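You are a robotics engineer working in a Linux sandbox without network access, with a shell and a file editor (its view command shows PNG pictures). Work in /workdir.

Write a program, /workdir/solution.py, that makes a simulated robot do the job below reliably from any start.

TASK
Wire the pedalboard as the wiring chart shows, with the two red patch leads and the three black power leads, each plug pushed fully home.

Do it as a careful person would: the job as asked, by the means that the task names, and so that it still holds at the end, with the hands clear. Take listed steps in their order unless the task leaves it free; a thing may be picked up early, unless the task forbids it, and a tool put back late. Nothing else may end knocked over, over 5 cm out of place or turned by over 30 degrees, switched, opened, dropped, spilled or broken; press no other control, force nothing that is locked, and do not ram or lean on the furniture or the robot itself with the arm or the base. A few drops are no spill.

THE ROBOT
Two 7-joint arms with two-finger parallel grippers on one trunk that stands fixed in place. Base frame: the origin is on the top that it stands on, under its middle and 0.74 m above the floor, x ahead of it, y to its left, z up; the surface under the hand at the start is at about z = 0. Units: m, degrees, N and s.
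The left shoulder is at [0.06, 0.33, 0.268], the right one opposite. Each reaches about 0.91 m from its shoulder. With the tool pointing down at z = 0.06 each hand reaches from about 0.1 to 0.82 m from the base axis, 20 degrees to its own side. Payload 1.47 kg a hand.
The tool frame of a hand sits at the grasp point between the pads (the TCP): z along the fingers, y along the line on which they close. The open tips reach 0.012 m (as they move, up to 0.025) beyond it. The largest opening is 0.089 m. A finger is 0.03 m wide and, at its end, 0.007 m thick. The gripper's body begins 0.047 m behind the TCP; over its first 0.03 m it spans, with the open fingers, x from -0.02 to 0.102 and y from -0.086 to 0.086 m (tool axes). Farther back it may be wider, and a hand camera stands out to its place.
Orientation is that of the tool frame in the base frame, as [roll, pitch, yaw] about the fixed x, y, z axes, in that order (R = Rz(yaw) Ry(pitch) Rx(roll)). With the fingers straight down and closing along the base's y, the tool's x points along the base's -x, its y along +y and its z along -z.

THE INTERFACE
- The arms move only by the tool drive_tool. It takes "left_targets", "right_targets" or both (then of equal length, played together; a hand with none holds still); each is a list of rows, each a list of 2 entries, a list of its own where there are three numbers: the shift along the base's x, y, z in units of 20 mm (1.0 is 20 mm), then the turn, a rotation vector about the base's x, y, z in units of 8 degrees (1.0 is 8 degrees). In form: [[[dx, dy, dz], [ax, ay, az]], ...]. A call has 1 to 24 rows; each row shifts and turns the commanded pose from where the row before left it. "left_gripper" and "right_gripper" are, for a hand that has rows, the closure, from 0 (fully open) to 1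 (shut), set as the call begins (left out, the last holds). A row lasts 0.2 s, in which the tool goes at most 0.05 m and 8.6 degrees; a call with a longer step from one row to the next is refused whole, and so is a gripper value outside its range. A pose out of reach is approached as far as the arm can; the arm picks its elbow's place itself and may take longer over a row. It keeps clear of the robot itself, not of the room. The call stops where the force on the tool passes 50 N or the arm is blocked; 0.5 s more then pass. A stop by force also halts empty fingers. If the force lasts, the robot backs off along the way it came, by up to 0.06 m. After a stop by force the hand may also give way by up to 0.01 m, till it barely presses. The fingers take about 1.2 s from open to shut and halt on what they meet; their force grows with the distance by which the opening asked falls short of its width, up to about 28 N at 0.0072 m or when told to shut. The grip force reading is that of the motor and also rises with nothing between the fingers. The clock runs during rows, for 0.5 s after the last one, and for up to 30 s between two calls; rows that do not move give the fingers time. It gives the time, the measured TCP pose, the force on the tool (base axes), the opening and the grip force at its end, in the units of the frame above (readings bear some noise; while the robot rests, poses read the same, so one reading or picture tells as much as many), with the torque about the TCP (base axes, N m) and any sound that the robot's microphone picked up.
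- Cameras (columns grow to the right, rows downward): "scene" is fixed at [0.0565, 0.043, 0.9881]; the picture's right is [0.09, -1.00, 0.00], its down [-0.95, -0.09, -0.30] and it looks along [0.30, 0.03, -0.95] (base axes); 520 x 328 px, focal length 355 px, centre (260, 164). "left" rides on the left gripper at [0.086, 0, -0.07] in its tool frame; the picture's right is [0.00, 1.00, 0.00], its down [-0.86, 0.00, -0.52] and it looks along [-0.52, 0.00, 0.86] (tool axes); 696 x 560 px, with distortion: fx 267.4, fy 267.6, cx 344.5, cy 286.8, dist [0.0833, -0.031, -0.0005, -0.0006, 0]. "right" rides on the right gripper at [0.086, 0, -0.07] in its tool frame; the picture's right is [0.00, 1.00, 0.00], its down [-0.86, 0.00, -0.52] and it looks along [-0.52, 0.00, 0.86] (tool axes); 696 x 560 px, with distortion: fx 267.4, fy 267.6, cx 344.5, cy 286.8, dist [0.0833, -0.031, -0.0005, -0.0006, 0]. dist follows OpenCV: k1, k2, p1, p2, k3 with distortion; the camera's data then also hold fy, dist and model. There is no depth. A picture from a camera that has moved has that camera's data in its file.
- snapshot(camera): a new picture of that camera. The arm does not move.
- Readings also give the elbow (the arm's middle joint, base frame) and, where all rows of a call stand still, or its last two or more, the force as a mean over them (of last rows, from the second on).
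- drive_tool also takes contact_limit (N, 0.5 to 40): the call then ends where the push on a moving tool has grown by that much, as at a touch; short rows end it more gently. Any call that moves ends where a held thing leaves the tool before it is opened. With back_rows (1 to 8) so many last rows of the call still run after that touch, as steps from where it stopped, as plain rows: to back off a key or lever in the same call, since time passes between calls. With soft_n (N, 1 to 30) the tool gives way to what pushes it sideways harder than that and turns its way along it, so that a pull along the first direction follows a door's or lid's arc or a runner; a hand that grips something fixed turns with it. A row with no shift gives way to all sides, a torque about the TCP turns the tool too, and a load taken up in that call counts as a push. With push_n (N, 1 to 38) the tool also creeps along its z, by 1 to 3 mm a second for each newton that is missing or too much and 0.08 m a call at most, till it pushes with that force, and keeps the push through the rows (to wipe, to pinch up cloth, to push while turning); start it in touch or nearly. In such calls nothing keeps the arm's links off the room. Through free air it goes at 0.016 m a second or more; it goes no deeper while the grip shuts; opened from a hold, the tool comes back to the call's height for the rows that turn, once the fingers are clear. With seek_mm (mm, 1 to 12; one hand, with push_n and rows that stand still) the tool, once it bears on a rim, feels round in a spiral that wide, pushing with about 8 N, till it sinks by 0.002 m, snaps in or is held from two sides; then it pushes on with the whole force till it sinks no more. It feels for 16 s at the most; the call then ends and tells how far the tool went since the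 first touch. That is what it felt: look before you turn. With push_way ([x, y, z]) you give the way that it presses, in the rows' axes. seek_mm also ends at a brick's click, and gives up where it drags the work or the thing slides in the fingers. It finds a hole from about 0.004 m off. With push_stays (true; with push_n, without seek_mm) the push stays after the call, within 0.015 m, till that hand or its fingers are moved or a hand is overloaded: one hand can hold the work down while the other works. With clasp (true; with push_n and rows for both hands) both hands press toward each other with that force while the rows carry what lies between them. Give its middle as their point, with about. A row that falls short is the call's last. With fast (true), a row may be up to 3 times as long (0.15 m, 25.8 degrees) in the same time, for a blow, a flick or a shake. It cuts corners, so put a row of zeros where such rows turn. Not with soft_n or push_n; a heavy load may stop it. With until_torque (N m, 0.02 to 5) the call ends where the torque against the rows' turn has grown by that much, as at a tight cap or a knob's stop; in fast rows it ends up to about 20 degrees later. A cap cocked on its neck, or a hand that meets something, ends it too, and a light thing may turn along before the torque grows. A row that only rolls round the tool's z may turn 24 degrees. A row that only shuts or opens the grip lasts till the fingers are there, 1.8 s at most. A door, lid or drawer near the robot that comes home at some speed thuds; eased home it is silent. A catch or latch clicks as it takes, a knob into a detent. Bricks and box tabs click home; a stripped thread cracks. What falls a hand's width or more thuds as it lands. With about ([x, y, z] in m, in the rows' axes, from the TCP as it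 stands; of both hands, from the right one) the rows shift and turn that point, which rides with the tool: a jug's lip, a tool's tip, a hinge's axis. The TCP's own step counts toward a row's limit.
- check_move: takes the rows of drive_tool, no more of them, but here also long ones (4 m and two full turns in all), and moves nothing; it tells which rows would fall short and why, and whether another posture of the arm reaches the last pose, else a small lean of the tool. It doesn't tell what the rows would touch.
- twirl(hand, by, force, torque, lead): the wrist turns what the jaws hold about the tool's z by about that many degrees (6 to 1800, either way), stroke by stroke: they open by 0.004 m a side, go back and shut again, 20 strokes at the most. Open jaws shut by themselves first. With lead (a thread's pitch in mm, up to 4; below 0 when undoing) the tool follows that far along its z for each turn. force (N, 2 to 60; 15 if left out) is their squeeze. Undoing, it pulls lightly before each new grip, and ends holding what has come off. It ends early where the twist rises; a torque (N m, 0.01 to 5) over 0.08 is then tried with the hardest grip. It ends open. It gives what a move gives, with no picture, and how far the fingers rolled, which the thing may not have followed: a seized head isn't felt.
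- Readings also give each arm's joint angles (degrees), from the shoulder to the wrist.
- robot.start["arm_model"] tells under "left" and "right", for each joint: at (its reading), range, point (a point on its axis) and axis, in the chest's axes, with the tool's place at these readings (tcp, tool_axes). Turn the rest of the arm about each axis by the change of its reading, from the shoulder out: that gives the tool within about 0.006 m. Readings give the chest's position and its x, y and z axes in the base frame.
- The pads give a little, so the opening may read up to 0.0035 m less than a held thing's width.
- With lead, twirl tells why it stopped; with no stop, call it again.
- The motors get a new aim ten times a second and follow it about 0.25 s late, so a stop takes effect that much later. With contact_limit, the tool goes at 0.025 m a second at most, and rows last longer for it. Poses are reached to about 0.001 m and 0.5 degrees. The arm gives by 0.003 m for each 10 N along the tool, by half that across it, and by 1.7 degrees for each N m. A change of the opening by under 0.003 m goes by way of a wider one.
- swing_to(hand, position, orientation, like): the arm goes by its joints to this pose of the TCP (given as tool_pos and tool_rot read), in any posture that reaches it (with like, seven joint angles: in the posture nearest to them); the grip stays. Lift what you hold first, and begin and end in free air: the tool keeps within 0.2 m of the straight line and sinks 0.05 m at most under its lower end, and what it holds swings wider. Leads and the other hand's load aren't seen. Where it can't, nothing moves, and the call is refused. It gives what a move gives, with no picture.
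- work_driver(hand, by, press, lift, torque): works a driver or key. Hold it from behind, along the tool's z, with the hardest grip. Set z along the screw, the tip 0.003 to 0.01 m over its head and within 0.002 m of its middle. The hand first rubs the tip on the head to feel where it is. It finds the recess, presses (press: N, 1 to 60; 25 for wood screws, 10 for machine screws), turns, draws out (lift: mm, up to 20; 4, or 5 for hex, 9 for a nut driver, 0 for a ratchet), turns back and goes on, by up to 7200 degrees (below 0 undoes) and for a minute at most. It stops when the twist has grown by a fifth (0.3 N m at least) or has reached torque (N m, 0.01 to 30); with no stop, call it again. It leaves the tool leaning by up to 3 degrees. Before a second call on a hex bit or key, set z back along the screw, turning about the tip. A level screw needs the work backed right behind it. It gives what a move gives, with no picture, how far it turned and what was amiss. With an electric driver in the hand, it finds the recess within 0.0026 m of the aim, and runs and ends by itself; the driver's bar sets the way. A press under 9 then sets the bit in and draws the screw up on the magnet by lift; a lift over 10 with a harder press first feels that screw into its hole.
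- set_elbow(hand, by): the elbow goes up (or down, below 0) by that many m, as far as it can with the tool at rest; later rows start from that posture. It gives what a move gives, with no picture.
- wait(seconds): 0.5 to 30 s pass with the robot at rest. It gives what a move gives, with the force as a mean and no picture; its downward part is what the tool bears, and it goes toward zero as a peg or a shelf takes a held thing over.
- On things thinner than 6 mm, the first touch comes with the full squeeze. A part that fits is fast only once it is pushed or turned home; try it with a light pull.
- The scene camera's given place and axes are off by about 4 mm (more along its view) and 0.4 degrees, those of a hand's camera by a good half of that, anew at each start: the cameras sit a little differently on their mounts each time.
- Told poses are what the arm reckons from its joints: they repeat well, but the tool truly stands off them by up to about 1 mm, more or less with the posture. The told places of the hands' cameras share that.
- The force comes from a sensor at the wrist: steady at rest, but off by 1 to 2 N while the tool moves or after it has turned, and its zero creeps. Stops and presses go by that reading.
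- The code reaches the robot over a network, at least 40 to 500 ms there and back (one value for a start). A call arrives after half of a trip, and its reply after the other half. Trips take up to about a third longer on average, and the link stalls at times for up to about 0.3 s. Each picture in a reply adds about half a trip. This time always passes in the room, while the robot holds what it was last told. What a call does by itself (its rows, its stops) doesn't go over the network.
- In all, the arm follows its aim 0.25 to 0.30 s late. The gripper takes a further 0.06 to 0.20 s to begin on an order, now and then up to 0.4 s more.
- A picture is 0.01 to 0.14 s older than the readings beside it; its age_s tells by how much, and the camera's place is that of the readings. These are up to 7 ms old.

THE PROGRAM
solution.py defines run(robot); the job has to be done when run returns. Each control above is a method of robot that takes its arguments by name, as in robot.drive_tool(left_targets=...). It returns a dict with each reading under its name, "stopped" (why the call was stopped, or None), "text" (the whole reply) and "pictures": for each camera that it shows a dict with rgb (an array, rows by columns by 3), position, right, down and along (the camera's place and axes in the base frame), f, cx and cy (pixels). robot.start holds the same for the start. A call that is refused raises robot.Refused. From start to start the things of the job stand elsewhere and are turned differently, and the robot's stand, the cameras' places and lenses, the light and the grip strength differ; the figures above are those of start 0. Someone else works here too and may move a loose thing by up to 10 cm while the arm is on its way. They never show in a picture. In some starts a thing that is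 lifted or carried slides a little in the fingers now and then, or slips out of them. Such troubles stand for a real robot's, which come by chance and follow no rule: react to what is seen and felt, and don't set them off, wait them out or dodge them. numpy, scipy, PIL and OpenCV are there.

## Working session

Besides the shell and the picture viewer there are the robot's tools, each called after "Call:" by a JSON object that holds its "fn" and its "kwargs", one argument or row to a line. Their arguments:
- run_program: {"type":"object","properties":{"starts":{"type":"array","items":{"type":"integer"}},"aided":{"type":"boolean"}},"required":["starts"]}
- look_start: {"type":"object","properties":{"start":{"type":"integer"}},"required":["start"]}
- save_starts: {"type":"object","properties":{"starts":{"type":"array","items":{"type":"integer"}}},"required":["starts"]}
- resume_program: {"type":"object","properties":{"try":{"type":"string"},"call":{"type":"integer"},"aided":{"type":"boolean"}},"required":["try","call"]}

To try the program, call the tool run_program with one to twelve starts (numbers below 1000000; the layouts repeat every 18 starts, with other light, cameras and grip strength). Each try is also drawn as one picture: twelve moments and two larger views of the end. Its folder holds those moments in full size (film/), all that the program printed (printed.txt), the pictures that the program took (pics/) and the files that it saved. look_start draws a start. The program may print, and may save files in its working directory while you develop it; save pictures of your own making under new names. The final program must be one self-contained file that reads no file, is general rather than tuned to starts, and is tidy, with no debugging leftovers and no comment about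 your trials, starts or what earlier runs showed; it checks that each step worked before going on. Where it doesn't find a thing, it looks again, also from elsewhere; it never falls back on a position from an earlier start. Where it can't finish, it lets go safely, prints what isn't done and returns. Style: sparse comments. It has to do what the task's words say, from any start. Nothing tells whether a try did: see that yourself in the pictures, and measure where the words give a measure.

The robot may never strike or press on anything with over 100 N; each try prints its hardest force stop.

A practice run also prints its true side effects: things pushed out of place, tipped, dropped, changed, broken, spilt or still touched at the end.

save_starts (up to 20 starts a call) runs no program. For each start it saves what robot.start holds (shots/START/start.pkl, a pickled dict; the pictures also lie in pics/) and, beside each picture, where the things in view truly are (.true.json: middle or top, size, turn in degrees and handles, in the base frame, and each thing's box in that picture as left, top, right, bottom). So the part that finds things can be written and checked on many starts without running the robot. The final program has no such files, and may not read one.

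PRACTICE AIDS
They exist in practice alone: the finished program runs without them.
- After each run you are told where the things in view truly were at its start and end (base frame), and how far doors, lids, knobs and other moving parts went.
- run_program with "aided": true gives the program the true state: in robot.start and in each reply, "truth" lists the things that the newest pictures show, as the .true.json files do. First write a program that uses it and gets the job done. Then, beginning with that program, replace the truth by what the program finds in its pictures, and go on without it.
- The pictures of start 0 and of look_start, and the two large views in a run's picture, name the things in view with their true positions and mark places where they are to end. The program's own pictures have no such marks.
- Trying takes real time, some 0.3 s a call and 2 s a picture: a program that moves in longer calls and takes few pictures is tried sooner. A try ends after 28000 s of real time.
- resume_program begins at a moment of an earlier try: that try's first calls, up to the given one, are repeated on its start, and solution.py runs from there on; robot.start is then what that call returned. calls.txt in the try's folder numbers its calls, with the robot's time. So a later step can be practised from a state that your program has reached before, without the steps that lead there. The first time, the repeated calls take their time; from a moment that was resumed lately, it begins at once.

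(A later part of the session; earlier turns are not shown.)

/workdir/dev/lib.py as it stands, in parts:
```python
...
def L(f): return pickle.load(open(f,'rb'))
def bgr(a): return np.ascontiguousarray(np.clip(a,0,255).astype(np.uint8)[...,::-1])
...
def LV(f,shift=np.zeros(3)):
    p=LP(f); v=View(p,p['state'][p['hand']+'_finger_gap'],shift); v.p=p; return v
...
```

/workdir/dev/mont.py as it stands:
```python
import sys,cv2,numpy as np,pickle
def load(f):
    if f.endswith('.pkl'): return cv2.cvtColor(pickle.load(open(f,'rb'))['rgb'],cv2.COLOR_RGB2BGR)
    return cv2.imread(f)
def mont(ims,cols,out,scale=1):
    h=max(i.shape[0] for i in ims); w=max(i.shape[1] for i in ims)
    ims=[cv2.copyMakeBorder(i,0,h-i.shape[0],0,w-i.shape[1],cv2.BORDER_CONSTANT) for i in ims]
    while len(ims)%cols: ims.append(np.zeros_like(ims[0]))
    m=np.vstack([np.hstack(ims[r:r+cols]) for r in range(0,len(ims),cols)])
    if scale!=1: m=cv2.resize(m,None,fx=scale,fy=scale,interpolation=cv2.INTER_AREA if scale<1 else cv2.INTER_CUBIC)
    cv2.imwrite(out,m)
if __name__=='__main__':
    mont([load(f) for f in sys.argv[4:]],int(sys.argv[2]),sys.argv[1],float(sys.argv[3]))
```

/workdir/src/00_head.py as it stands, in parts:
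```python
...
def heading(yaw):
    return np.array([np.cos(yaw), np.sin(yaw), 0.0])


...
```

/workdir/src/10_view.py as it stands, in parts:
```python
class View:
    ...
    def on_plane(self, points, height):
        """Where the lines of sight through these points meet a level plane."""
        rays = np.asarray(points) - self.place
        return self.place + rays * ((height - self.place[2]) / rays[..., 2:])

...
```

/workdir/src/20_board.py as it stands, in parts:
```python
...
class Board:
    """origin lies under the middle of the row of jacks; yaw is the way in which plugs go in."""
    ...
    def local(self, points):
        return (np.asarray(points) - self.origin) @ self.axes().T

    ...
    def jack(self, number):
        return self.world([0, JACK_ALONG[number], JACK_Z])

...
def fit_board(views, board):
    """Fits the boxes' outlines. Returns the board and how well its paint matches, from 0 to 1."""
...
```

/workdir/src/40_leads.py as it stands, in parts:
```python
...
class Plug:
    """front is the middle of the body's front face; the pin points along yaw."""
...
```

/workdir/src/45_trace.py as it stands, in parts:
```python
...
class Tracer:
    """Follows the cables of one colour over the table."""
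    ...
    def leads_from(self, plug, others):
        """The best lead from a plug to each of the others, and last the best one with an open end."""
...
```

View /workdir/v/a.png

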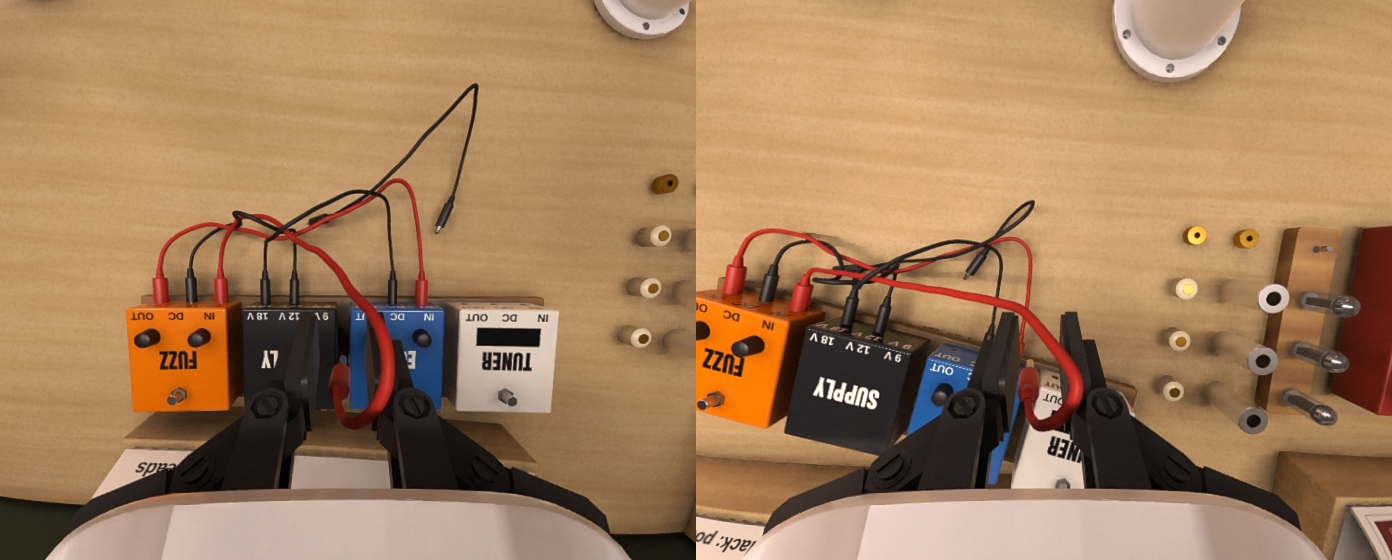

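```bash
cd /workdir && cat > /tmp/a.py <<'E'
exec(open('/workdir/dev/lib.py').read())
for s in range(3,18):
    T=[]
    for f in glob.glob(f'shots/{s}/pics/*.true.json')+glob.glob(f'shots/{s}/*.true.json'):
        J=json.load(open(f)); T+=J if isinstance(J,list) else J.get('things',[])
    for f in glob.glob(f'runs/005_start{s+18}/p006*'): T+=L(f)['truth']
    b=[t for t in T if t['name']=='pedalboard']
    if not b: print(s,'no board'); continue
    b=b[0]
    c=np.array(b.get('centre') or b.get('middle')); yaw=np.radians(b['yaw']+90 if 'yaw' in b else 0)
    B=Board(c*[1,1,0]-0.057*heading(yaw),yaw)
    P=sorted({(t['name'][:2],*np.round(B.local(t['centre'])*1000).astype(int).tolist()) for t in T if 'plug' in t['name']},key=lambda p:-p[1])
    print(s,round(np.degrees(yaw)),*['%s(%d,%d%s)'%(p[0],p[1],p[2],',z%d'%p[3] if p[3]>8 else '') for p in P])
E
python /tmp/a.py; cat > /tmp/a.py <<'E'
exec(open('/workdir/dev/lib.py').read())
for n in (350,):
    p=L(glob.glob(f'runs/007_start21/p{n}*')[0]); B=Board(*p['board'])
    for t in p['truth']:
        if 'lead' in t['name']: print(t['name'],np.round(B.local(t['corners'])*1000).astype(int).tolist(),t['top_z'])
v=LV(glob.glob('runs/007_start21/p350*')[0]); B=Board(*v.p['board']); B=fit_board([v],B)[0]
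for kind,a,b in ((POWER,7,10),(POWER,4,8),(PATCH,3,11)):
    T=Tracer([v],B,kind); l=T.leads_from(Plug(kind,B.jack(a),B.yaw,1,a),[Plug(kind,B.jack(b),B.yaw,1,b)])[0]
    print(a,b,round(l.cost,1),len(l.path)*4,np.round(B.local(v.on_plane(l.path[::8],0.03))[:,:2]*1000).astype(int).tolist())
E
python /tmp/a.py
```

```text
3 3 po(-47,-295) po(-70,78) pa(-87,214) pa(-101,-270) po(-134,-113) pa(-159,-338) po(-185,257) po(-212,160) po(-228,-213) pa(-275,113)
4 5 po(-32,222) pa(-63,274) po(-65,-151) pa(-100,-208) po(-108,-41) po(-116,332) pa(-142,197) pa(-189,-285) po(-207,165) po(-214,-208)
5 -3 po(-58,-163) pa(-81,-312) pa(-91,-187) pa(-96,296) po(-116,-63) po(-129,311) pa(-182,162) po(-219,-153) po(-231,220) po(-299,8)
6 0 pa(-12,-332) po(-21,-70) po(-49,219) po(-58,-152) po(-107,293) pa(-116,140) pa(-150,312) pa(-170,-172) po(-207,-216) po(-236,156)
7 -4 po(-21,-302) pa(-68,-309) po(-69,141) pa(-101,173) pa(-114,-382) po(-124,-221) po(-143,50) po(-156,155) po(-202,-213) pa(-241,84)
8 no board
9 -1 pa(-35,-344) po(-36,-191) po(-38,182) po(-70,214) pa(-92,136) po(-117,-156) pa(-126,-317) pa(-157,166) po(-175,-324) po(-208,47)
10 no board
11 2 po(-32,222) po(-32,-324) po(-53,49) po(-58,-150) pa(-100,177) pa(-144,-305) po(-178,-277) pa(-181,-198) po(-232,93) pa(-237,282)
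12 -44 po(-35,-192) po(-37,181) pa(-73,194) pa(-95,-290) po(-103,249) po(-104,-124) pa(-137,292) pa(-148,-192) po(-196,-131) po(-238,241)
13 no board
14 1 po(-50,-50) po(-55,170) po(-66,-203) po(-101,320) pa(-128,-238) pa(-139,242) pa(-171,-164) pa(-175,320) po(-230,-161) po(-239,213)
15 -1 po(47,117,z69) po(-44,-190) pa(-46,277) pa(-85,-205) po(-122,238) po(-139,-135) pa(-163,196) pa(-211,-286) po(-224,192) po(-226,-181)
16 2 po(-36,189) po(-50,202) po(-58,-183) pa(-81,242) pa(-97,-242) po(-120,311) po(-127,-152) pa(-161,-178) pa(-167,303) po(-182,-48)
17 1 po(-55,290) po(-62,-84) pa(-87,261) pa(-98,-223) po(-128,170) po(-137,-204) pa(-177,318) po(-204,-79) pa(-234,-163) po(-235,292)
red patch lead [[-37, -207, 34], [-37, 88, 34], [-130, 67, 6], [-84, -186, 27]] 0.034
red patch lead [[-38, -142, 34], [-254, 90, 7], [-254, 90, 7], [-129, -172, 15]] 0.034
black power lead [[-38, -175, 33], [-37, -59, 34], [-152, -75, 5], [-154, -152, 7]] 0.034
black power lead [[-124, -76, 6], [-128, 120, 6], [-228, 116, 2], [-124, -76, 6]] 0.007
black power lead [[-37, -93, 34], [-37, 55, 35], [-124, 56, 21], [-142, -55, 12]] 0.035
7 10 14.3 344 [[-38, -58], [-67, -54], [-96, -50], [-124, -55], [-149, -71], [-159, -98], [-156, -127], [-139, -150], [-113, -163], [-84, -169], [-55, -174]]
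4 8 16.8 340 [[-38, 58], [-67, 58], [-96, 62], [-124, 57], [-135, 31], [-142, 2], [-139, -26], [-127, -53], [-109, -76], [-82, -85], [-53, -92]]
3 11 6.3 444 [[-40, 92], [-69, 86], [-97, 79], [-123, 67], [-134, 40], [-133, 11], [-131, -18], [-128, -48], [-124, -77], [-120, -106], [-111, -134], [-100, -161], [-84, -185], [-61, -203]]
```

```bash
cd /workdir && cat > /tmp/a.py <<'E'
exec(open('/workdir/dev/lib.py').read())
S=L('shots/0/start.pkl')
for h in HANDS:
    m=S['arm_model'][h]; print(h,{k:(v if k!='joints' else None) for k,v in m.items()} if isinstance(m,dict) else m)
    for j in m['joints']: print('  ',j)
for r,N in (('007_start30',9),('007_start21',200)):
  for f in sorted(glob.glob(f'runs/{r}/p*.pkl'))[:N][::1 if N<20 else 5]:
    p=L(f); h=p['hand']; s=p['state']; print(f[-20:],h,s[h+'_tool_pos'],s[h+'_tool_rot'],s[h+'_joint angles'],s[h+'_elbow'])
E
python /tmp/a.py | cut -c1-210
```

```text
left {'at': [61.64, -29.08, -24.09, 124.12, -11.53, 82.93, -138.25], 'range': [[-175.0, 175.0], [-116.0, 118.0], [-175.0, 175.0], [-3.0, 181.0], [-175.0, 175.0], [-95.0, 178.0], [-175.0, 175.0]], 'point': [[0.0Traceback (most recent call last):
  File "/tmp/a.py", line 5, in <module>
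    for j in m['joints']: print('  ',j)
             ~^^^^^^^^^^
KeyError: 'joints'
```

```bash
cd /workdir && cat > /tmp/a.py <<'E'
exec(open('/workdir/dev/lib.py').read())
for r,N in (('007_start30',9),('007_start21',200)):
  for f in sorted(glob.glob(f'runs/{r}/p*.pkl'))[:N][::1 if N<20 else 5]:
    p=L(f); h=p['hand']; s=p['state']; print(f.split('/')[-1][:10],h[0],np.round(s[h+'_tool_pos'],2),np.round(s[h+'_tool_rot']),np.round(s[h+'_joint angles']),np.round(s[h+'_elbow'],2))
E
python /tmp/a.py | cut -c1-210
```

```text
p002_prepa l [0.25 0.38 0.33] [ 180.    0. -180.] [-44. -60.  15. 142.  13.  97. 145.] [-0.1   0.16  0.46]
p003_prepa r [ 0.25 -0.38  0.33] [-180.    0. -180.] [  33.  -65.  -22.  141.  -21.  102. -162.] [-0.13 -0.48  0.44]
p005_look_ r [0.38 0.   0.38] [ 180.   -8. -180.] [  49.    2.   -6.   89.    6.   95. -137.] [ 0.1  -0.29  0.56]
p007_look_ r [0.33 0.12 0.37] [-180.  -14.  180.] [  54.   18.   -0.   69.   11.  100. -125.] [ 0.14 -0.21  0.53]
p009_look_ r [0.4  0.01 0.35] [-180.   46.  136.] [ 63.   7.   2.  98. -43.  93. -66.] [ 0.1  -0.25  0.55]
p011_look_ r [0.3  0.1  0.16] [-180.   15.  135.] [ 64.  13.   3. 111. -17.  62. -60.] [ 0.11 -0.22  0.54]
p014_look_ l [0.31 0.1  0.16] [-180.   15.  136.] [-17. -59.  57. 158.  60.  62. 134.] [-0.15  0.22  0.44]
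p016_look_ l [0.35 0.06 0.24] [-180.  -25.  135.] [-66. -38.  91. 104.  27. 101. 151.] [0.04 0.14 0.5 ]
p023_look_ l [0.35 0.06 0.24] [-180.  -25.  135.] [-66. -38.  90. 104.  27. 101. 151.] [0.03 0.14 0.5 ]
p002_prepa l [0.25 0.38 0.33] [-180.    0. -180.] [  36.  -66.  -24.  140.  -22.  103. -160.] [-0.13  0.49  0.43]
p012_look_ l [0.37 0.02 0.17] [ 180.   15. -176.] [  49.   -7.    0.  138.  -18.   41. -114.] [0.07 0.32 0.57]
p032_sight l [0.36 0.15 0.11] [ 180.   -0. -176.] [  37.  -11.   -7.  150.   -2.   41. -144.] [0.06 0.34 0.57]
p051_sight l [0.37 0.   0.11] [ 180.    0. -176.] [  38.    7.    8.  130.   -2.   44. -129.] [0.12 0.27 0.55]
p079_sight r [ 0.39 -0.2   0.11] [ 180.   -0. -176.] [  84.  -24.  -63.  149.  -30.   46. -140.] [ 0.1  -0.43  0.55]
p105_sight r [0.36 0.15 0.11] [ 180.    0. -176.] [  95.   35.  -45.  100.   29.   57. -144.] [ 0.08 -0.13  0.49]
p141_sight r [ 0.39 -0.23  0.11] [-180.   -0. -176.] [  75.  -24.  -60.  151.  -29.   46. -145.] [ 0.08 -0.43  0.55]
p173_pick_ l [0.24 0.26 0.11] [-180.    0.  -78.] [ 12. -58.  12. 178.  11.  60. -66.] [-0.16  0.36  0.47]
p191_look_ l [0.36 0.22 0.22] [ 180.  -25. -176.] [ 116.  -73.  -69.  122.  -40.  107. -109.] [0.22 0.56 0.37]
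p207_sight l [0.37 0.12 0.11] [ 180.   -0. -176.] [  55.   -8.  -21.  147.   -4.   41. -139.] [0.08 0.33 0.56]
p227_sight r [ 0.37 -0.    0.11] [-180.   -0. -176.] [  49.    7.   -3.  130.    1.   44. -138.] [ 0.12 -0.27  0.55]
p267_look_ l [0.43 0.02 0.24] [ 180.  -25. -176.] [  16.   19.   19.   91.    9.   91. -142.] [0.19 0.27 0.53]
p286_look_ l [0.43 0.02 0.24] [-180.  -25. -177.] [   7.   20.   31.   91.    6.   90. -140.] [0.2  0.29 0.53]
p314_look_ l [0.43 0.02 0.24] [ 180.  -25. -176.] [   6.   21.   32.   91.    5.   90. -139.] [0.2  0.29 0.52]
p350_look_ r [0.43 0.02 0.24] [-180.  -25. -176.] [  27.   26.   13.   80.    8.   94. -144.] [ 0.21 -0.24  0.51]
p370_look_ l [0.43 0.02 0.24] [ 180.  -25. -176.] [  34.   18.   -2.   91.   15.   92. -147.] [0.18 0.25 0.53]
p394_look_ l [0.38 0.   0.38] [-180.   -8. -180.] [  37.    1.    6.   90.    5.   94. -136.] [0.1  0.29 0.56]
p409_sight l [0.37 0.18 0.11] [180.   0. 168.] [  46.  -14.  -21.  153.   -8.   41. -160.] [0.05 0.36 0.56]
p435_sight l [0.39 0.3  0.11] [180.   0. 168.] [  64.  -28.  -60.  153.  -34.   48. -160.] [0.05 0.45 0.54]
p457_look_ r [0.27 0.29 0.09] [-180.   -0.  145.] [ 60.  46.  17.  75. -13.  62. -67.] [ 0.17 -0.11  0.44]
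```

```bash
cd /workdir && cat > /tmp/a.py <<'E'
exec(open('/workdir/dev/lib.py').read())
for k in range(18):
    s=L(f'shots/{k}/start.pkl')
    print(k,*['%s %s %s'%(np.round(s[h+'_tool_pos'],2),round(s[h+'_tool_rot'][2]),np.round(s[h+'_joint angles']).astype(int)) for h in HANDS])
m=s['arm_model']['left']; print({k:np.round(v,3).tolist() for k,v in m.items()})
ims=[cv2.resize(bgr(L(f'shots/{k}/start.pkl')['pictures']['scene']['rgb']),None,fx=1.3,fy=1.3) for k in (0,12)]
cv2.imwrite('v/a.png',np.hstack(ims))
E
python /tmp/a.py | cut -c1-900
```

```text
0 [0.36 0.16 0.33] 180 [  62  -29  -24  124  -12   83 -138] [ 0.35 -0.17  0.37] -180 [  61  -30  -23  119  -11   89 -139]
1 [0.41 0.21 0.31] -180 [  38  -21  -16  123   -6   78 -156] [ 0.37 -0.11  0.35] -180 [  48  -19  -11  116   -4   83 -142]
2 [0.42 0.19 0.26] -180 [  38  -18  -16  129   -5   69 -155] [ 0.36 -0.16  0.32] 180 [  61  -30  -24  127  -12   80 -138]
3 [0.36 0.16 0.35] -180 [  62  -30  -24  123  -12   85 -138] [ 0.44 -0.15  0.28] 180 [  83  -19  -51  119  -15   74 -141]
4 [0.42 0.2  0.27] -180 [  38  -20  -16  129   -6   71 -155] [ 0.43 -0.18  0.29] 180 [  82  -28  -50  123  -21   76 -139]
5 [0.41 0.22 0.29] -180 [  38  -23  -16  128   -7   74 -156] [ 0.37 -0.13  0.31] -180 [  56  -24  -19  126   -8   77 -140]
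6 [0.4  0.24 0.3 ] -180 [  36  -26  -17  129   -8   76 -157] [ 0.36 -0.15  0.36] 180 [  58  -26  -21  119   -9   86 -140]
7 [0.36 0.15 0.35] -180 [  63  -28  -24  121  -11   85 -138] [ 0.44 -0.14  0.3 ] -180 [  84  -18  -51  116  -14   75 -142]
8 [0.4  0.23 0.3 ] 180 [  37  -25  -16  128   -7   77 -157] [ 0.43 -0.18  0.29] -180 [  82  -27  -49  123  -21   76 -140]
9 [0.39 0.25 0.33] 180 [  35  -29  -16  126   -8   81 -158] [ 0.37 -0.12  0.36] -180 [  59  -21  -20  115   -7   85 -139]
10 [0.41 0.22 0.27] -180 [  37  -23  -17  132   -7   70 -156] [ 0.36 -0.16  0.33] 180 [  60  -29  -23  126  -11   82 -139]
11 [0.43 0.17 0.28] -180 [  39  -14  -14  123   -4   71 -153] [ 0.36 -0.15  0.32] 180 [  61  -28  -24  125  -11   81 -138]
12 [0.4  0.35 0.29] -180 [  50  -38  -41  131  -24   81 -160] [ 0.52 -0.04  0.34] 180 [  10   15   28   81   -7   86 -143]
13 [0.4  0.23 0.33] -180 [  36  -24  -16  122   -6   81 -157] [ 0.38 -0.11  0.37] 180 [  53  -18  -15  111   -5   86 -141]
14 [0.35 0.18 0.36] 180 [  61  -34  -24  123  -13   88 -139] [ 0.44 -0.16  0.27] 180 [  83  -20  -51  122  -17   72 -141]
15 [0.42 0.2  0.29] 180 [  38  -20  -16  126   -6   74 -155] [ 0.43 -0.17  0.27] -180 [  83  -24  -51  124  -19   72 -140]
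16 [0.42 0.2  0.29] -180 [  38  -19  -16  126   -5   73 -155] [ 0.37 -0.13  0.34] -180 [  61  -23  -22  119   -8   82 -138]
17 [0.42 0.19 0.3 ] 180 [  71  -25  -42  123  -17   77 -144] [ 0.38 -0.1   0.29] 180 [  54  -18  -16  124   -5   73 -140]Traceback (most recent call last):
  File "/tmp/a.py", line 5, in <module>
    m=s['arm_model']['left']; print({k:np.round(v,3).tolist() for k,v in m.items()})
                                       ~~~~~~~~^^^^^
    return _wrapfunc(a, 'round', decimals=decimals, out=out)
    return _wrapit(obj, method, *args, **kwds)
    result = getattr(arr, method)(*args, **kwds)
numpy._core._exceptions._UFuncOutputCastingError: Cannot cast ufunc 'multiply' output from dtype('float64') to dtype('bool') with casting rule 'same_kind'
```

View /workdir/runs/007_start30/film.png

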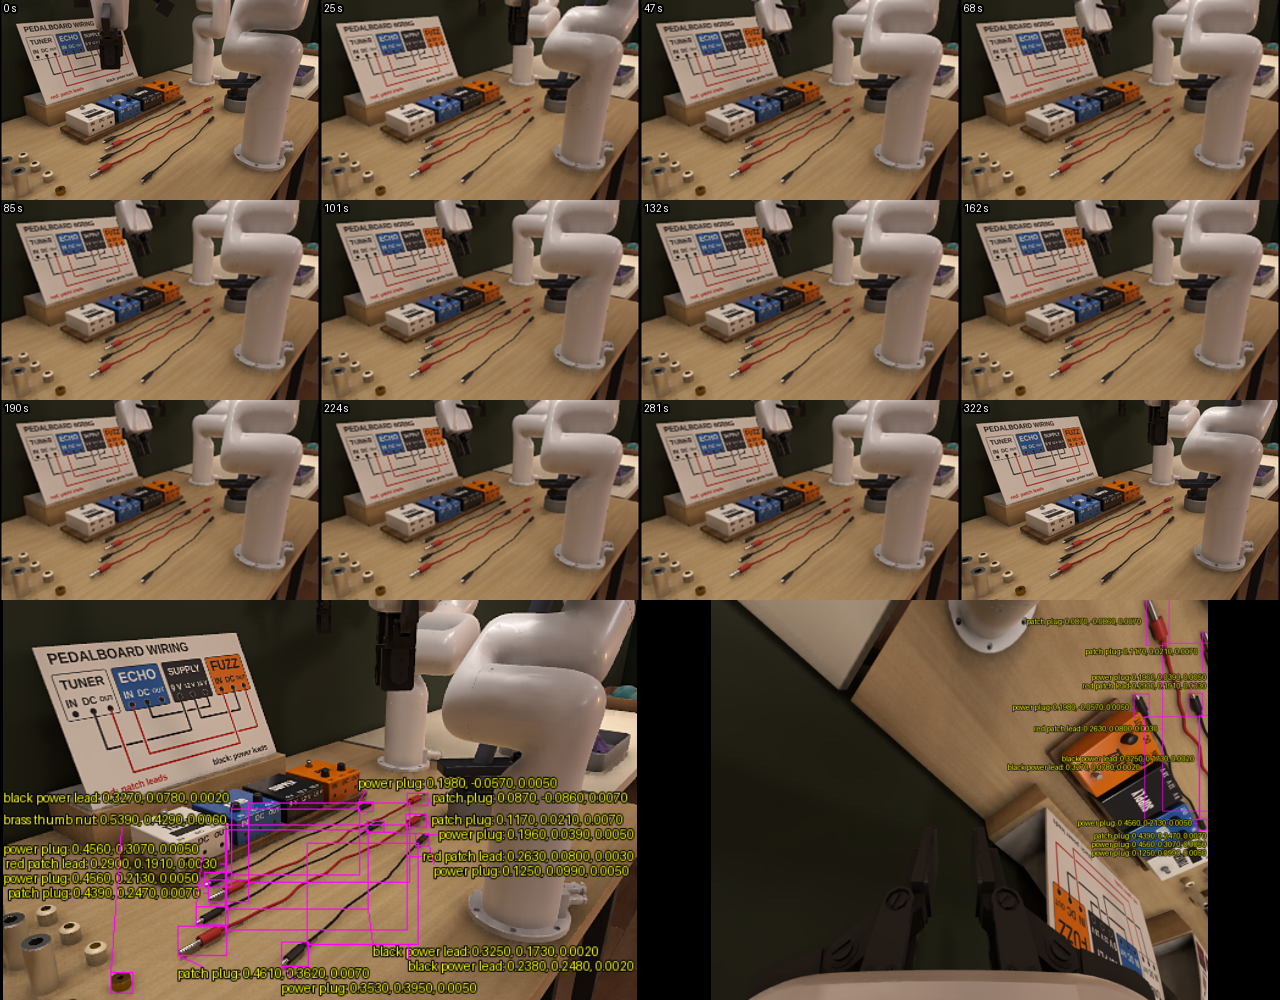

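```bash
cd /workdir && head -14 runs/007_start30/log.txt | cut -c1-260; python - <<'E'
import pickle,numpy as np
s=pickle.load(open('/workdir/shots/12/start.pkl','rb'))
for k,v in s['arm_model']['left'].items(): print(k,v)
print(s['text'][:900])
E
head -5 runs/007_start30/calls.txt | cut -c1-300
```

```text
   [1] 4s prepare l [249.8, 380.1, 329.5] [180.0, 0.0, -179.9] F[-0.2, 0.1, 0.1] g21.5 r [250.1, -380.2, 330.6] [-180.0, 0.2, -179.8] F[-0.2, 0.1, 0.1] g22.0 
   [2] snapshot left prepare
   [3] snapshot right prepare
   [4] 9s look_from r [375.9, 0.2, 378.5] [180.0, -8.1, -180.0] F[0.3, 0.1, -0.1] g22.0 
   [5] snapshot right look_from
   [6] 12s look_from r [326.1, 120.3, 370.5] [-179.9, -14.0, 179.8] F[0.5, 0.0, -0.4] g22.0 
   [7] snapshot right look_from
   [8] 17s look_from r [404.5, 6.7, 347.3] [-179.8, 46.0, 135.7] F[-2.8, 0.6, 3.4] g22.0 
   [9] snapshot right look_from
   [10] 20s look_from r [304.7, 104.9, 164.5] [-180.0, 15.1, 135.4] F[-2.2, 0.6, 2.7] g22.0 
   [11] snapshot right look_from
   [12] 25s park r [250.8, -380.8, 329.8] [-180.0, 0.1, -180.0] F[-0.1, 0.2, -0.1] g22.0 
   [13] 28s look_from l [305.9, 104.7, 164.3] [-179.9, 14.9, 135.7] F[0.4, -0.3, 0.0] g21.5 
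   [14] snapshot left look_from
at [50.24, -38.13, -41.14, 130.91, -24.36, 80.55, -160.02]
range [[-175.0, 175.0], [-116.0, 118.0], [-175.0, 175.0], [-3.0, 181.0], [-175.0, 175.0], [-95.0, 178.0], [-175.0, 175.0]]
point [[0.06, 0.33, 0.0], [0.06, 0.33, 0.0], [-0.0557, 0.4691, 0.2305], [-0.0093, 0.4672, 0.2549], [0.3301, 0.3779, 0.2685], [0.3301, 0.3779, 0.2685], [0.4016, 0.3519, 0.1716]]
axis [[0.0, 0.0, -1.0], [0.7687, 0.6396, 0.0], [0.3949, -0.4746, -0.7866], [0.248, 0.8795, -0.4062], [-0.9272, 0.337, 0.1637], [0.3417, 0.9398, 0.0007], [-0.0007, -0.0005, 1.0]]
slides [False, False, False, False, False, False, False]
tcp [0.4017, 0.352, 0.0218]
tool_axes [[-1.0, 0.0, -0.0007], [0.0, 1.0, 0.0005], [0.0007, 0.0005, -1.0]]
time_s: 0.0
left_tool_pos: [0.4017, 0.352, 0.2898]
left_tool_rot: [-180.0, 0.0, -180.0]
left_wrist_force: [0.0, 0.0, 0.0]
left_ft_torque: [0.0, 0.0, 0.0]
left_finger_gap: 0.0889
left_grip_force: 0.1
left_joint angles: [50.2, -38.1, -41.1, 130.9, -24.4, 80.6, -160.0]
left_elbow: [-0.0088, 0.4671, 0.523]
right_tool_pos: [0.5194, -0.0396, 0.3449]
right_tool_rot: [180.0, 0.0, 180.0]
right_wrist_force: [0.0, 0.0, 0.0]
right_ft_torque: [0.0, 0.0, 0.0]
right_finger_gap: 0.0889
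right_grip_force: 0.1
right_joint angles: [9.5, 15.1, 27.7, 80.6, -7.0, 86.0, -143.2]
right_elbow: [0.1748, -0.2861, 0.5392]
chest position: [0.0001, -0.0001, 0.2679]
chest axes: [[1.0, 0.0, 0.0], [0.0, 1.0, 0.0], [0.0, 0.0, 1.0]]
1 3.7 s drive_tool
2 4.1 s snapshot
3 4.7 s snapshot
4 8.9 s drive_tool
5 9.2 s snapshot
```

```bash
cd /workdir && ls && wc -l src/*.py dev/*.py && cat src/00_head.py src/10_view.py src/20_board.py
```

```text
dev
pics
runs
shots
solution.py
src
start0
v
   74 src/00_head.py
  105 src/10_view.py
  148 src/20_board.py
   65 src/30_chart.py
  139 src/40_leads.py
  128 src/45_trace.py
  120 src/50_arms.py
   89 src/55_grasp.py
  355 src/60_job.py
   37 dev/base.py
   21 dev/brief.py
   18 dev/exp.py
   28 dev/geo.py
   25 dev/lib.py
   13 dev/mont.py
   41 dev/wrap.py
 1406 total
"""Wires the pedalboard as its chart shows: reads the chart, traces the leads, plugs them in."""
import itertools
from dataclasses import dataclass, field
from functools import cached_property

import cv2
import numpy as np
from scipy import ndimage
from scipy.optimize import least_squares, minimize
from scipy.spatial.transform import Rotation

UP = np.array([0.0, 0.0, 1.0])
HANDS = ("left", "right")

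BOXES = ("TUNER", "ECHO", "SUPPLY", "FUZZ")
BOX_PITCH, BOX_WIDTH, BOX_DEPTH = 0.115, 0.099, 0.110
BOX_FOOT, BOX_TOP, KNOB_TOP = 0.020, 0.064, 0.078
JACK_PITCH, JACK_Z = 0.033, 0.035
JACK_ALONG = np.array([(1.5 - b) * BOX_PITCH + (1 - j) * JACK_PITCH for b in range(4) for j in range(3)])
JACK_NAMES = [f"{box} {port}" for box in BOXES
              for port in (("9 V", "12 V", "18 V") if box == "SUPPLY" else ("IN", "DC", "OUT"))]
PLATE_FRONT, PLATE_BACK, PLATE_HALF = -0.007, 0.121, 0.240

GRIP_Z, TRAVEL_Z = 0.0268, 0.11
CAMERA_AT = np.array([0.086, 0.0, -0.07])
CAMERA_AXES = np.array([[0.0, 1.0, 0.0], [-0.856, 0.0, -0.517], [-0.517, 0.0, 0.856]])
TIP_SEEN = -0.001
SHIFTS = np.array([(x, y, 0) for x in np.linspace(-0.005, 0.005, 51) for y in np.linspace(-0.005, 0.005, 51)])
# Takes a colour, relative to the table's, apart into wood, red and grey.
UNMIX = np.linalg.inv([[1, 1, 1], [1, 0.3, 0.33], [1, 1.17, 1.54]]).astype(np.float32)


@dataclass(frozen=True)
class Kind:
    name: str
    layer: int
    radius: float
    body: float
    pin: float
    cable: float
    cable_radius: float
    relief: float = 0.010


PATCH = Kind("red", 0, 0.007, 0.030, 0.028, 0.428, 0.0023)
POWER = Kind("black", 1, 0.0055, 0.028, 0.010, 0.331, 0.0018)
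KINDS = (PATCH, POWER)


def heading(yaw):
    return np.array([np.cos(yaw), np.sin(yaw), 0.0])


def beside(yaw):
    return np.array([-np.sin(yaw), np.cos(yaw), 0.0])


def wrap(angle):
    return (angle + np.pi) % (2 * np.pi) - np.pi


def ramp(x, zero, one):
    return np.clip((x - zero) / (one - zero), 0, 1).astype(np.float32)


def sample(image, uv, outside=0.0):
    """Bilinear lookup at pixel places of any shape (..., 2)."""
    flat = np.asarray(uv, np.float32).reshape(-1, 2)
    padded = np.zeros((-(-len(flat) // 1024) * 1024, 2), np.float32)
    padded[:len(flat)] = flat
    values = cv2.remap(image, padded.reshape(-1, 1024, 2), None, cv2.INTER_LINEAR, borderValue=(outside,) * 4)
    return values.reshape(len(padded), -1)[:len(flat)].reshape(np.shape(uv)[:-1] + image.shape[2:])


class View:
    """A hand camera's picture, its colours taken relative to the table's."""

    def __init__(self, picture, gap, shift=np.zeros(3)):
        self.rgb = np.asarray(picture["rgb"], np.float32)
        self.axes = np.array([picture["right"], picture["down"], picture["along"]], float)
        self.place = np.array(picture["position"], float) + shift @ self.axes
        self.focal = np.array([picture["f"], picture.get("fy", picture["f"])], float)
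        self.centre = np.array([picture["cx"], picture["cy"]], float)
        self.dist = np.array(picture.get("dist", np.zeros(5)), float)
        self.free = self._clear_of_hand(gap)
        red, green, blue = np.moveaxis(self.rgb + 1, -1, 0)
        wood = (self.free > 0) & (red > 45) & (abs(green / red - 0.78) < 0.13) & (abs(blue / red - 0.54) < 0.14)
        self.wood = np.median(self.rgb[wood], axis=0) if wood.sum() > 500 else np.array([165.0, 128.0, 87.0])
        self.tone = ((self.rgb + 1) / self.wood).astype(np.float32)

    def _clear_of_hand(self, gap):
        free = np.ones(self.rgb.shape[:2], np.float32)
        free[482:] = 0
        half = gap / 2
        tip = finger_reach(gap)
        for side in (-1, 1):
            outline = [(x, side * (half + y), z) for x in (-0.019, 0.019)
                       for y, z in ((-0.003, tip + 0.003), (0.011, tip + 0.003), (-0.003, tip - 0.04), (0.02, tip - 0.035))]
            link = [(x, side * (half + y), tip + z) for x in (-0.021, 0.021)
                    for y, z in ((0.0, -0.03), (0.018, -0.028), (0.04, -0.06), (0.0, -0.06), (0.045, -0.075))]
            for part in (outline, link):
                uv = self.pixels((np.array(part) - CAMERA_AT) @ CAMERA_AXES.T)
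                cv2.fillConvexPoly(free, cv2.convexHull(np.clip(uv, -2000, 2000).astype(np.int32)), 0)
        return free

    def pixels(self, local):
        depth = np.maximum(local[..., 2], 1e-4)
        x, y = local[..., 0] / depth, local[..., 1] / depth
        r2 = np.minimum(x * x + y * y, 3.2)
        k1, k2, p1, p2, k3 = self.dist
        gain = 1 + r2 * (k1 + r2 * (k2 + r2 * k3))
        return np.stack([x * gain + 2 * p1 * x * y + p2 * (r2 + 2 * x * x),
                         y * gain + p1 * (r2 + 2 * y * y) + 2 * p2 * x * y], -1) * self.focal + self.centre

    def project(self, points):
        return np.clip(self.pixels((np.asarray(points) - self.place) @ self.axes.T), -1e4, 1e4).astype(np.float32)

    def at(self, image, points, outside=0.0):
        return sample(image, self.project(points), outside)

    def on_plane(self, points, height):
        """Where the lines of sight through these points meet a level plane."""
        rays = np.asarray(points) - self.place
        return self.place + rays * ((height - self.place[2]) / rays[..., 2:])

    def sees(self, points):
        return self.at(self.free, points) > 0.99

    @cached_property
    def shade(self):
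        return np.log(self.rgb.max(axis=-1) + 12)

    def paints(self):
        """How much each pixel looks like each box's paint."""
        red, green, blue = np.moveaxis(self.tone, -1, 0)
        white = ramp(blue / red, 1.15, 1.4) * ramp(blue / red, 2.6, 2.0) * ramp(green, 0.7, 1.0)
        blues = ramp(blue / red, 2.3, 4.0) * ramp(blue, 0.4, 0.7)
        black = ramp(green, 0.6, 0.35) * ramp(blue / red, 0.9, 1.25) * ramp(blue / red, 3.2, 2.2)
        orange = ramp(blue / red, 0.7, 0.25) * ramp(green / red, 0.40, 0.50) * ramp(green / red, 0.88, 0.76)
        return [paint * self.free for paint in (white, blues, black, orange)]

    @cached_property
    def layers(self):
        """Per pixel: how red, how black, and how unlike the bare table it is."""
        wood, red, _ = np.moveaxis(self.tone @ UNMIX, -1, 0)
        bright = np.maximum(self.tone[..., 1], 0.05)
        bare = ((abs(wood / bright - 1) < 0.4) & (abs(red / bright) < 0.12) & (bright > 0.35)) * self.free
        small = cv2.resize(np.dstack([bright * bare, bare]).astype(np.float32), None, fx=0.25, fy=0.25, interpolation=cv2.INTER_AREA)
        spread = sum(cv2.GaussianBlur(small, (0, 0), sigma) * weight for sigma, weight in ((4, 1), (14, 0.05)))
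        light = cv2.resize((spread[..., 0] + 1e-5) / (spread[..., 1] + 1e-5), bright.shape[::-1])
        redness = ramp(red / light, 0.10, 0.55) * ramp(red / np.maximum(self.tone[..., 0], 0.1), 0.15, 0.5)
        foreign = ramp(cv2.GaussianBlur(wood, (0, 0), 0.7) / light, 0.62, 0.2)
        dark = ramp(self.tone[..., 0] / light, 0.72, 0.36)
        sheen = ramp(foreign, 0.6, 1.0) * ramp(self.tone[..., 0] / light, 1.0, 0.7)
        black = np.maximum(dark, sheen) * (1 - ramp(redness, 0.15, 0.6))
        return np.dstack([redness, black, np.maximum(np.maximum(redness, black), foreign)])

    def finger_fit(self, gap):
        """How well the fingers' outline fits the picture, for each shift of the camera in SHIFTS."""
        tip, half = finger_reach(gap) + TIP_SEEN, gap / 2
        probes = []
        for side in (-1, 1):
            edges = [((0.015, side * (half + y), tip), (0, -1)) for y in np.linspace(0.003, 0.006, 8)]
            edges += [((0.015, side * (half + 0.007), tip - z), (side, 0)) for z in np.linspace(0.002, 0.016, 6)]
            edges += [((x, side * half, tip), (-side, 0)) for x in np.linspace(-0.012, 0.01, 6)]
            for point, out in edges:
                local = (np.array(point) - CAMERA_AT) @ CAMERA_AXES.T
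                uv = self.pixels(local - SHIFTS)
                probes.append([uv + np.multiply(out, 1.2), uv - np.multiply(out, 1.2)])
        shade = cv2.GaussianBlur(self.tone[..., 0], (0, 0), 0.6)
        outer, inner = np.moveaxis(sample(shade, np.array(probes)), 1, 0)
        return np.clip(outer - inner, -0.2, 0.8).mean(axis=0)


def finger_reach(gap):
    """How far the fingertips stand beyond the TCP at this opening."""
    return np.interp(gap, [0.0, 0.015, 0.027, 0.036, 0.045, 0.062, 0.089], [0.0246, 0.0255, 0.0254, 0.0247, 0.024, 0.021, 0.0128])


@dataclass
class Board:
    """origin lies under the middle of the row of jacks; yaw is the way in which plugs go in."""
    origin: np.ndarray
    yaw: float

    def world(self, local):
        return self.origin + np.asarray(local, float) @ self.axes()

    def local(self, points):
        return (np.asarray(points) - self.origin) @ self.axes().T

    def axes(self):
        return np.array([heading(self.yaw), beside(self.yaw), UP])

    def jack(self, number):
        return self.world([0, JACK_ALONG[number], JACK_Z])

    def moved(self, ahead, along, turn):
        return Board(self.world([ahead, along, 0]), self.yaw + turn)

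    def apart(self, other):
        return max(np.linalg.norm(self.jack(j) - other.jack(j)) for j in (0, 11))


def box_middle(box):
    return (1.5 - box) * BOX_PITCH


def rough_board(views):
    """The best place for the four painted tops, over the whole table."""
    step = 0.004
    axis = np.arange(-0.5, 0.5, step)
    plane = np.stack([*np.meshgrid(axis + 0.45, axis, indexing="ij"), np.full((len(axis),) * 2, BOX_TOP)], -1)
    paints = [view.paints() for view in views]
    seen = sum(view.sees(plane).astype(np.float32) for view in views)
    maps = [sum(view.at(paint[box], plane) for view, paint in zip(views, paints)) / np.maximum(seen, 1) for box in range(4)]
    middle = (len(axis) - 1) / 2
    best = (-np.inf, None)
    for yaw in np.radians(np.arange(-80, 81, 2.5)):
        turn = cv2.getRotationMatrix2D((middle, middle), -np.degrees(yaw), 1)
        score = 0
        for box, weight in enumerate((0.7, 1.2, 0.7, 1.2)):
            turned = cv2.warpAffine(maps[box].astype(np.float32), turn, (len(axis),) * 2)
            inside = cv2.blur(turned, (25, 27))
            around = cv2.blur(turned, (35, 27)) * 35 / 10 - inside * 25 / 10
            around += np.roll(cv2.blur(turned, (25, 7)), -17, axis=0)
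            score = score + weight * np.roll(inside - 0.4 * around, -round(box_middle(box) / step), axis=1)
        row, column = np.unravel_index(np.argmax(score), score.shape)
        if score[row, column] > best[0]:
            centre = np.array([0.45 - step / 2, -step / 2, 0])
            centre = centre + ((row - middle) * heading(yaw) + (column - middle) * beside(yaw)) * step
            best = (score[row, column], Board(centre - heading(yaw) * BOX_DEPTH / 2, yaw))
    return best[1]


def box_edges(box):
    """Points on a box's edges and the ways out of it there, in the board's axes."""
    spread = np.linspace(0.08, 0.92, 14)[:, None]
    left, right = box_middle(box) + BOX_WIDTH / 2, box_middle(box) - BOX_WIDTH / 2
    edges = [((BOX_DEPTH, left, BOX_TOP), (BOX_DEPTH, right, BOX_TOP), (1, 0, 0)),
             ((0, left, BOX_TOP), (0, right, BOX_TOP), (-1, 0, 0)),
             ((0, left, BOX_FOOT), (0, right, BOX_FOOT), (-0.7, 0, -0.7))]
    for side, way in ((left, 1), (right, -1)):
        edges.append(((0, side, BOX_TOP), (BOX_DEPTH, side, BOX_TOP), (0, way, 0)))
    points = np.concatenate([np.array(a) * (1 - spread) + np.array(b) * spread for a, b, _ in edges])
    return points, np.repeat([way for _, _, way in edges], len(spread), axis=0)


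def fit_board(views, board):
    """Fits the boxes' outlines. Returns the board and how well its paint matches, from 0 to 1."""
    paints = [view.paints() for view in views]
    edges = [box_edges(box) for box in range(4)]

    def misfit(change, start, reach):
        trial = start.moved(change[0], change[1], change[2] / 0.2)
        total = 0.0
        for box, (points, out) in enumerate(edges):
            offsets = np.array([0.3, 0.65, 1.0])[:, None, None] * reach * out
            probes = trial.world(np.stack([points - offsets, points + offsets]))
            for view, paint in zip(views, paints):
                uv = view.project(probes)
                inner, outer = sample(paint[box], uv)
                total += ((inner - outer) * (sample(view.free, uv).min(axis=(0, 1)) > 0.99)).sum()
        return -total

    for reach in (0.012, 0.004):
        simplex = np.vstack([np.zeros(3), np.eye(3) * reach * 0.7])
        found = minimize(misfit, np.zeros(3), args=(board, reach), method="Nelder-Mead",
                         options=dict(initial_simplex=simplex, xatol=2e-4, fatol=1.0, maxfev=120)).x
        board = board.moved(found[0], found[1], found[2] / 0.2)
    spots = np.array([(x, y, BOX_TOP) for x in np.linspace(0.01, 0.1, 8) for y in np.linspace(-0.04, 0.04, 8)])
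    matches = []
    for box in range(4):
        points = board.world(spots + [0, box_middle(box), 0])
        seen = sum(view.sees(points).sum() for view in views)
        if seen > 15:
            matches.append(sum(view.at(paint[box], points).sum() for view, paint in zip(views, paints)) / seen)
    return board, float(np.mean(matches)) if len(matches) > 1 else 0.0


def spot_jack(view, board, jack, reach):
    """The pixel near its expected place that looks most like this empty jack, and how much it does."""
    angles = np.linspace(0, 2 * np.pi, 12, endpoint=False)
    circle = np.stack([0 * angles, np.cos(angles), np.sin(angles)], -1)
    centre = np.array([0, JACK_ALONG[jack], JACK_Z])
    rim = 0.0034 if jack % 3 == 1 and jack // 3 != 2 else 0.0039
    for step, half in ((0.0006, (reach, 0.7 * reach)), (0.0001, (0.0012, 0.0012))):
        along, up = np.meshgrid(*(np.arange(-h, h + step / 2, step) for h in half), indexing="ij")
        centres = centre + np.stack([0 * up, along, up], -1)
        hole, ring, face = (view.at(view.shade, board.world(centres[..., None, :] + circle * r)) for r in (0.0016, rim, rim + 0.0022))
        if jack // 3 == 2:
            rise = 2.5 * (ring - np.maximum(hole, face - 0.1))
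        else:
            rise = (ring + face) / 2 - hole - 0.5 * np.ptp(hole, axis=-1, keepdims=True)
        marks = ndimage.gaussian_filter(np.sort(rise, axis=-1)[..., :8].mean(axis=-1), 0.0004 / step, mode="nearest")
        centre = centres[np.unravel_index(np.argmax(marks), marks.shape)]
    clear = view.sees(board.world(centre + circle * 0.006)).all()
    return view.project(board.world(centre)), float(marks.max()) * clear


def fit_jacks(view, board, empty, reach=0.008, depth_error=1e-5):
    """Fits the board to its empty jacks. Returns it, the jacks that agree, and the camera's shift along its view."""
    spots = {jack: spot_jack(view, board, jack, reach) for jack in empty if view.sees(board.jack(jack))}
    jacks = np.array([jack for jack, (_, mark) in spots.items() if mark > 0.1], int)
    if not len(jacks):
        return board, [], 0.0
    pixels = np.array([spots[jack][0] for jack in jacks])
    places = np.array([(0, JACK_ALONG[jack], JACK_Z) for jack in jacks])

    def misses(change):
        points = board.moved(*change[:3]).world(places) - change[3] * view.axes[2]
        return view.pixels((points - view.place) @ view.axes.T) - pixels

    def solve(chosen):
        def residuals(change):
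            return np.r_[misses(change)[chosen].ravel() / 0.4, change / [reach, reach, 0.015, depth_error]]
        return least_squares(residuals, np.zeros(4), loss="soft_l1", x_scale=0.001).x

    indices = range(len(jacks))
    trials = [solve([a, b]) for a in indices for b in indices if b - a in (0, 4)]
    change = min(trials, key=lambda c: np.minimum(np.linalg.norm(misses(c), axis=1), 2.5).sum() + np.linalg.norm(c[:2]) / reach)
    for limit in (3.0, 1.8):
        agree = np.linalg.norm(misses(change), axis=1) < limit
        change = solve(agree)
    return board.moved(*change[:3]), jacks[agree].tolist(), change[3]
```

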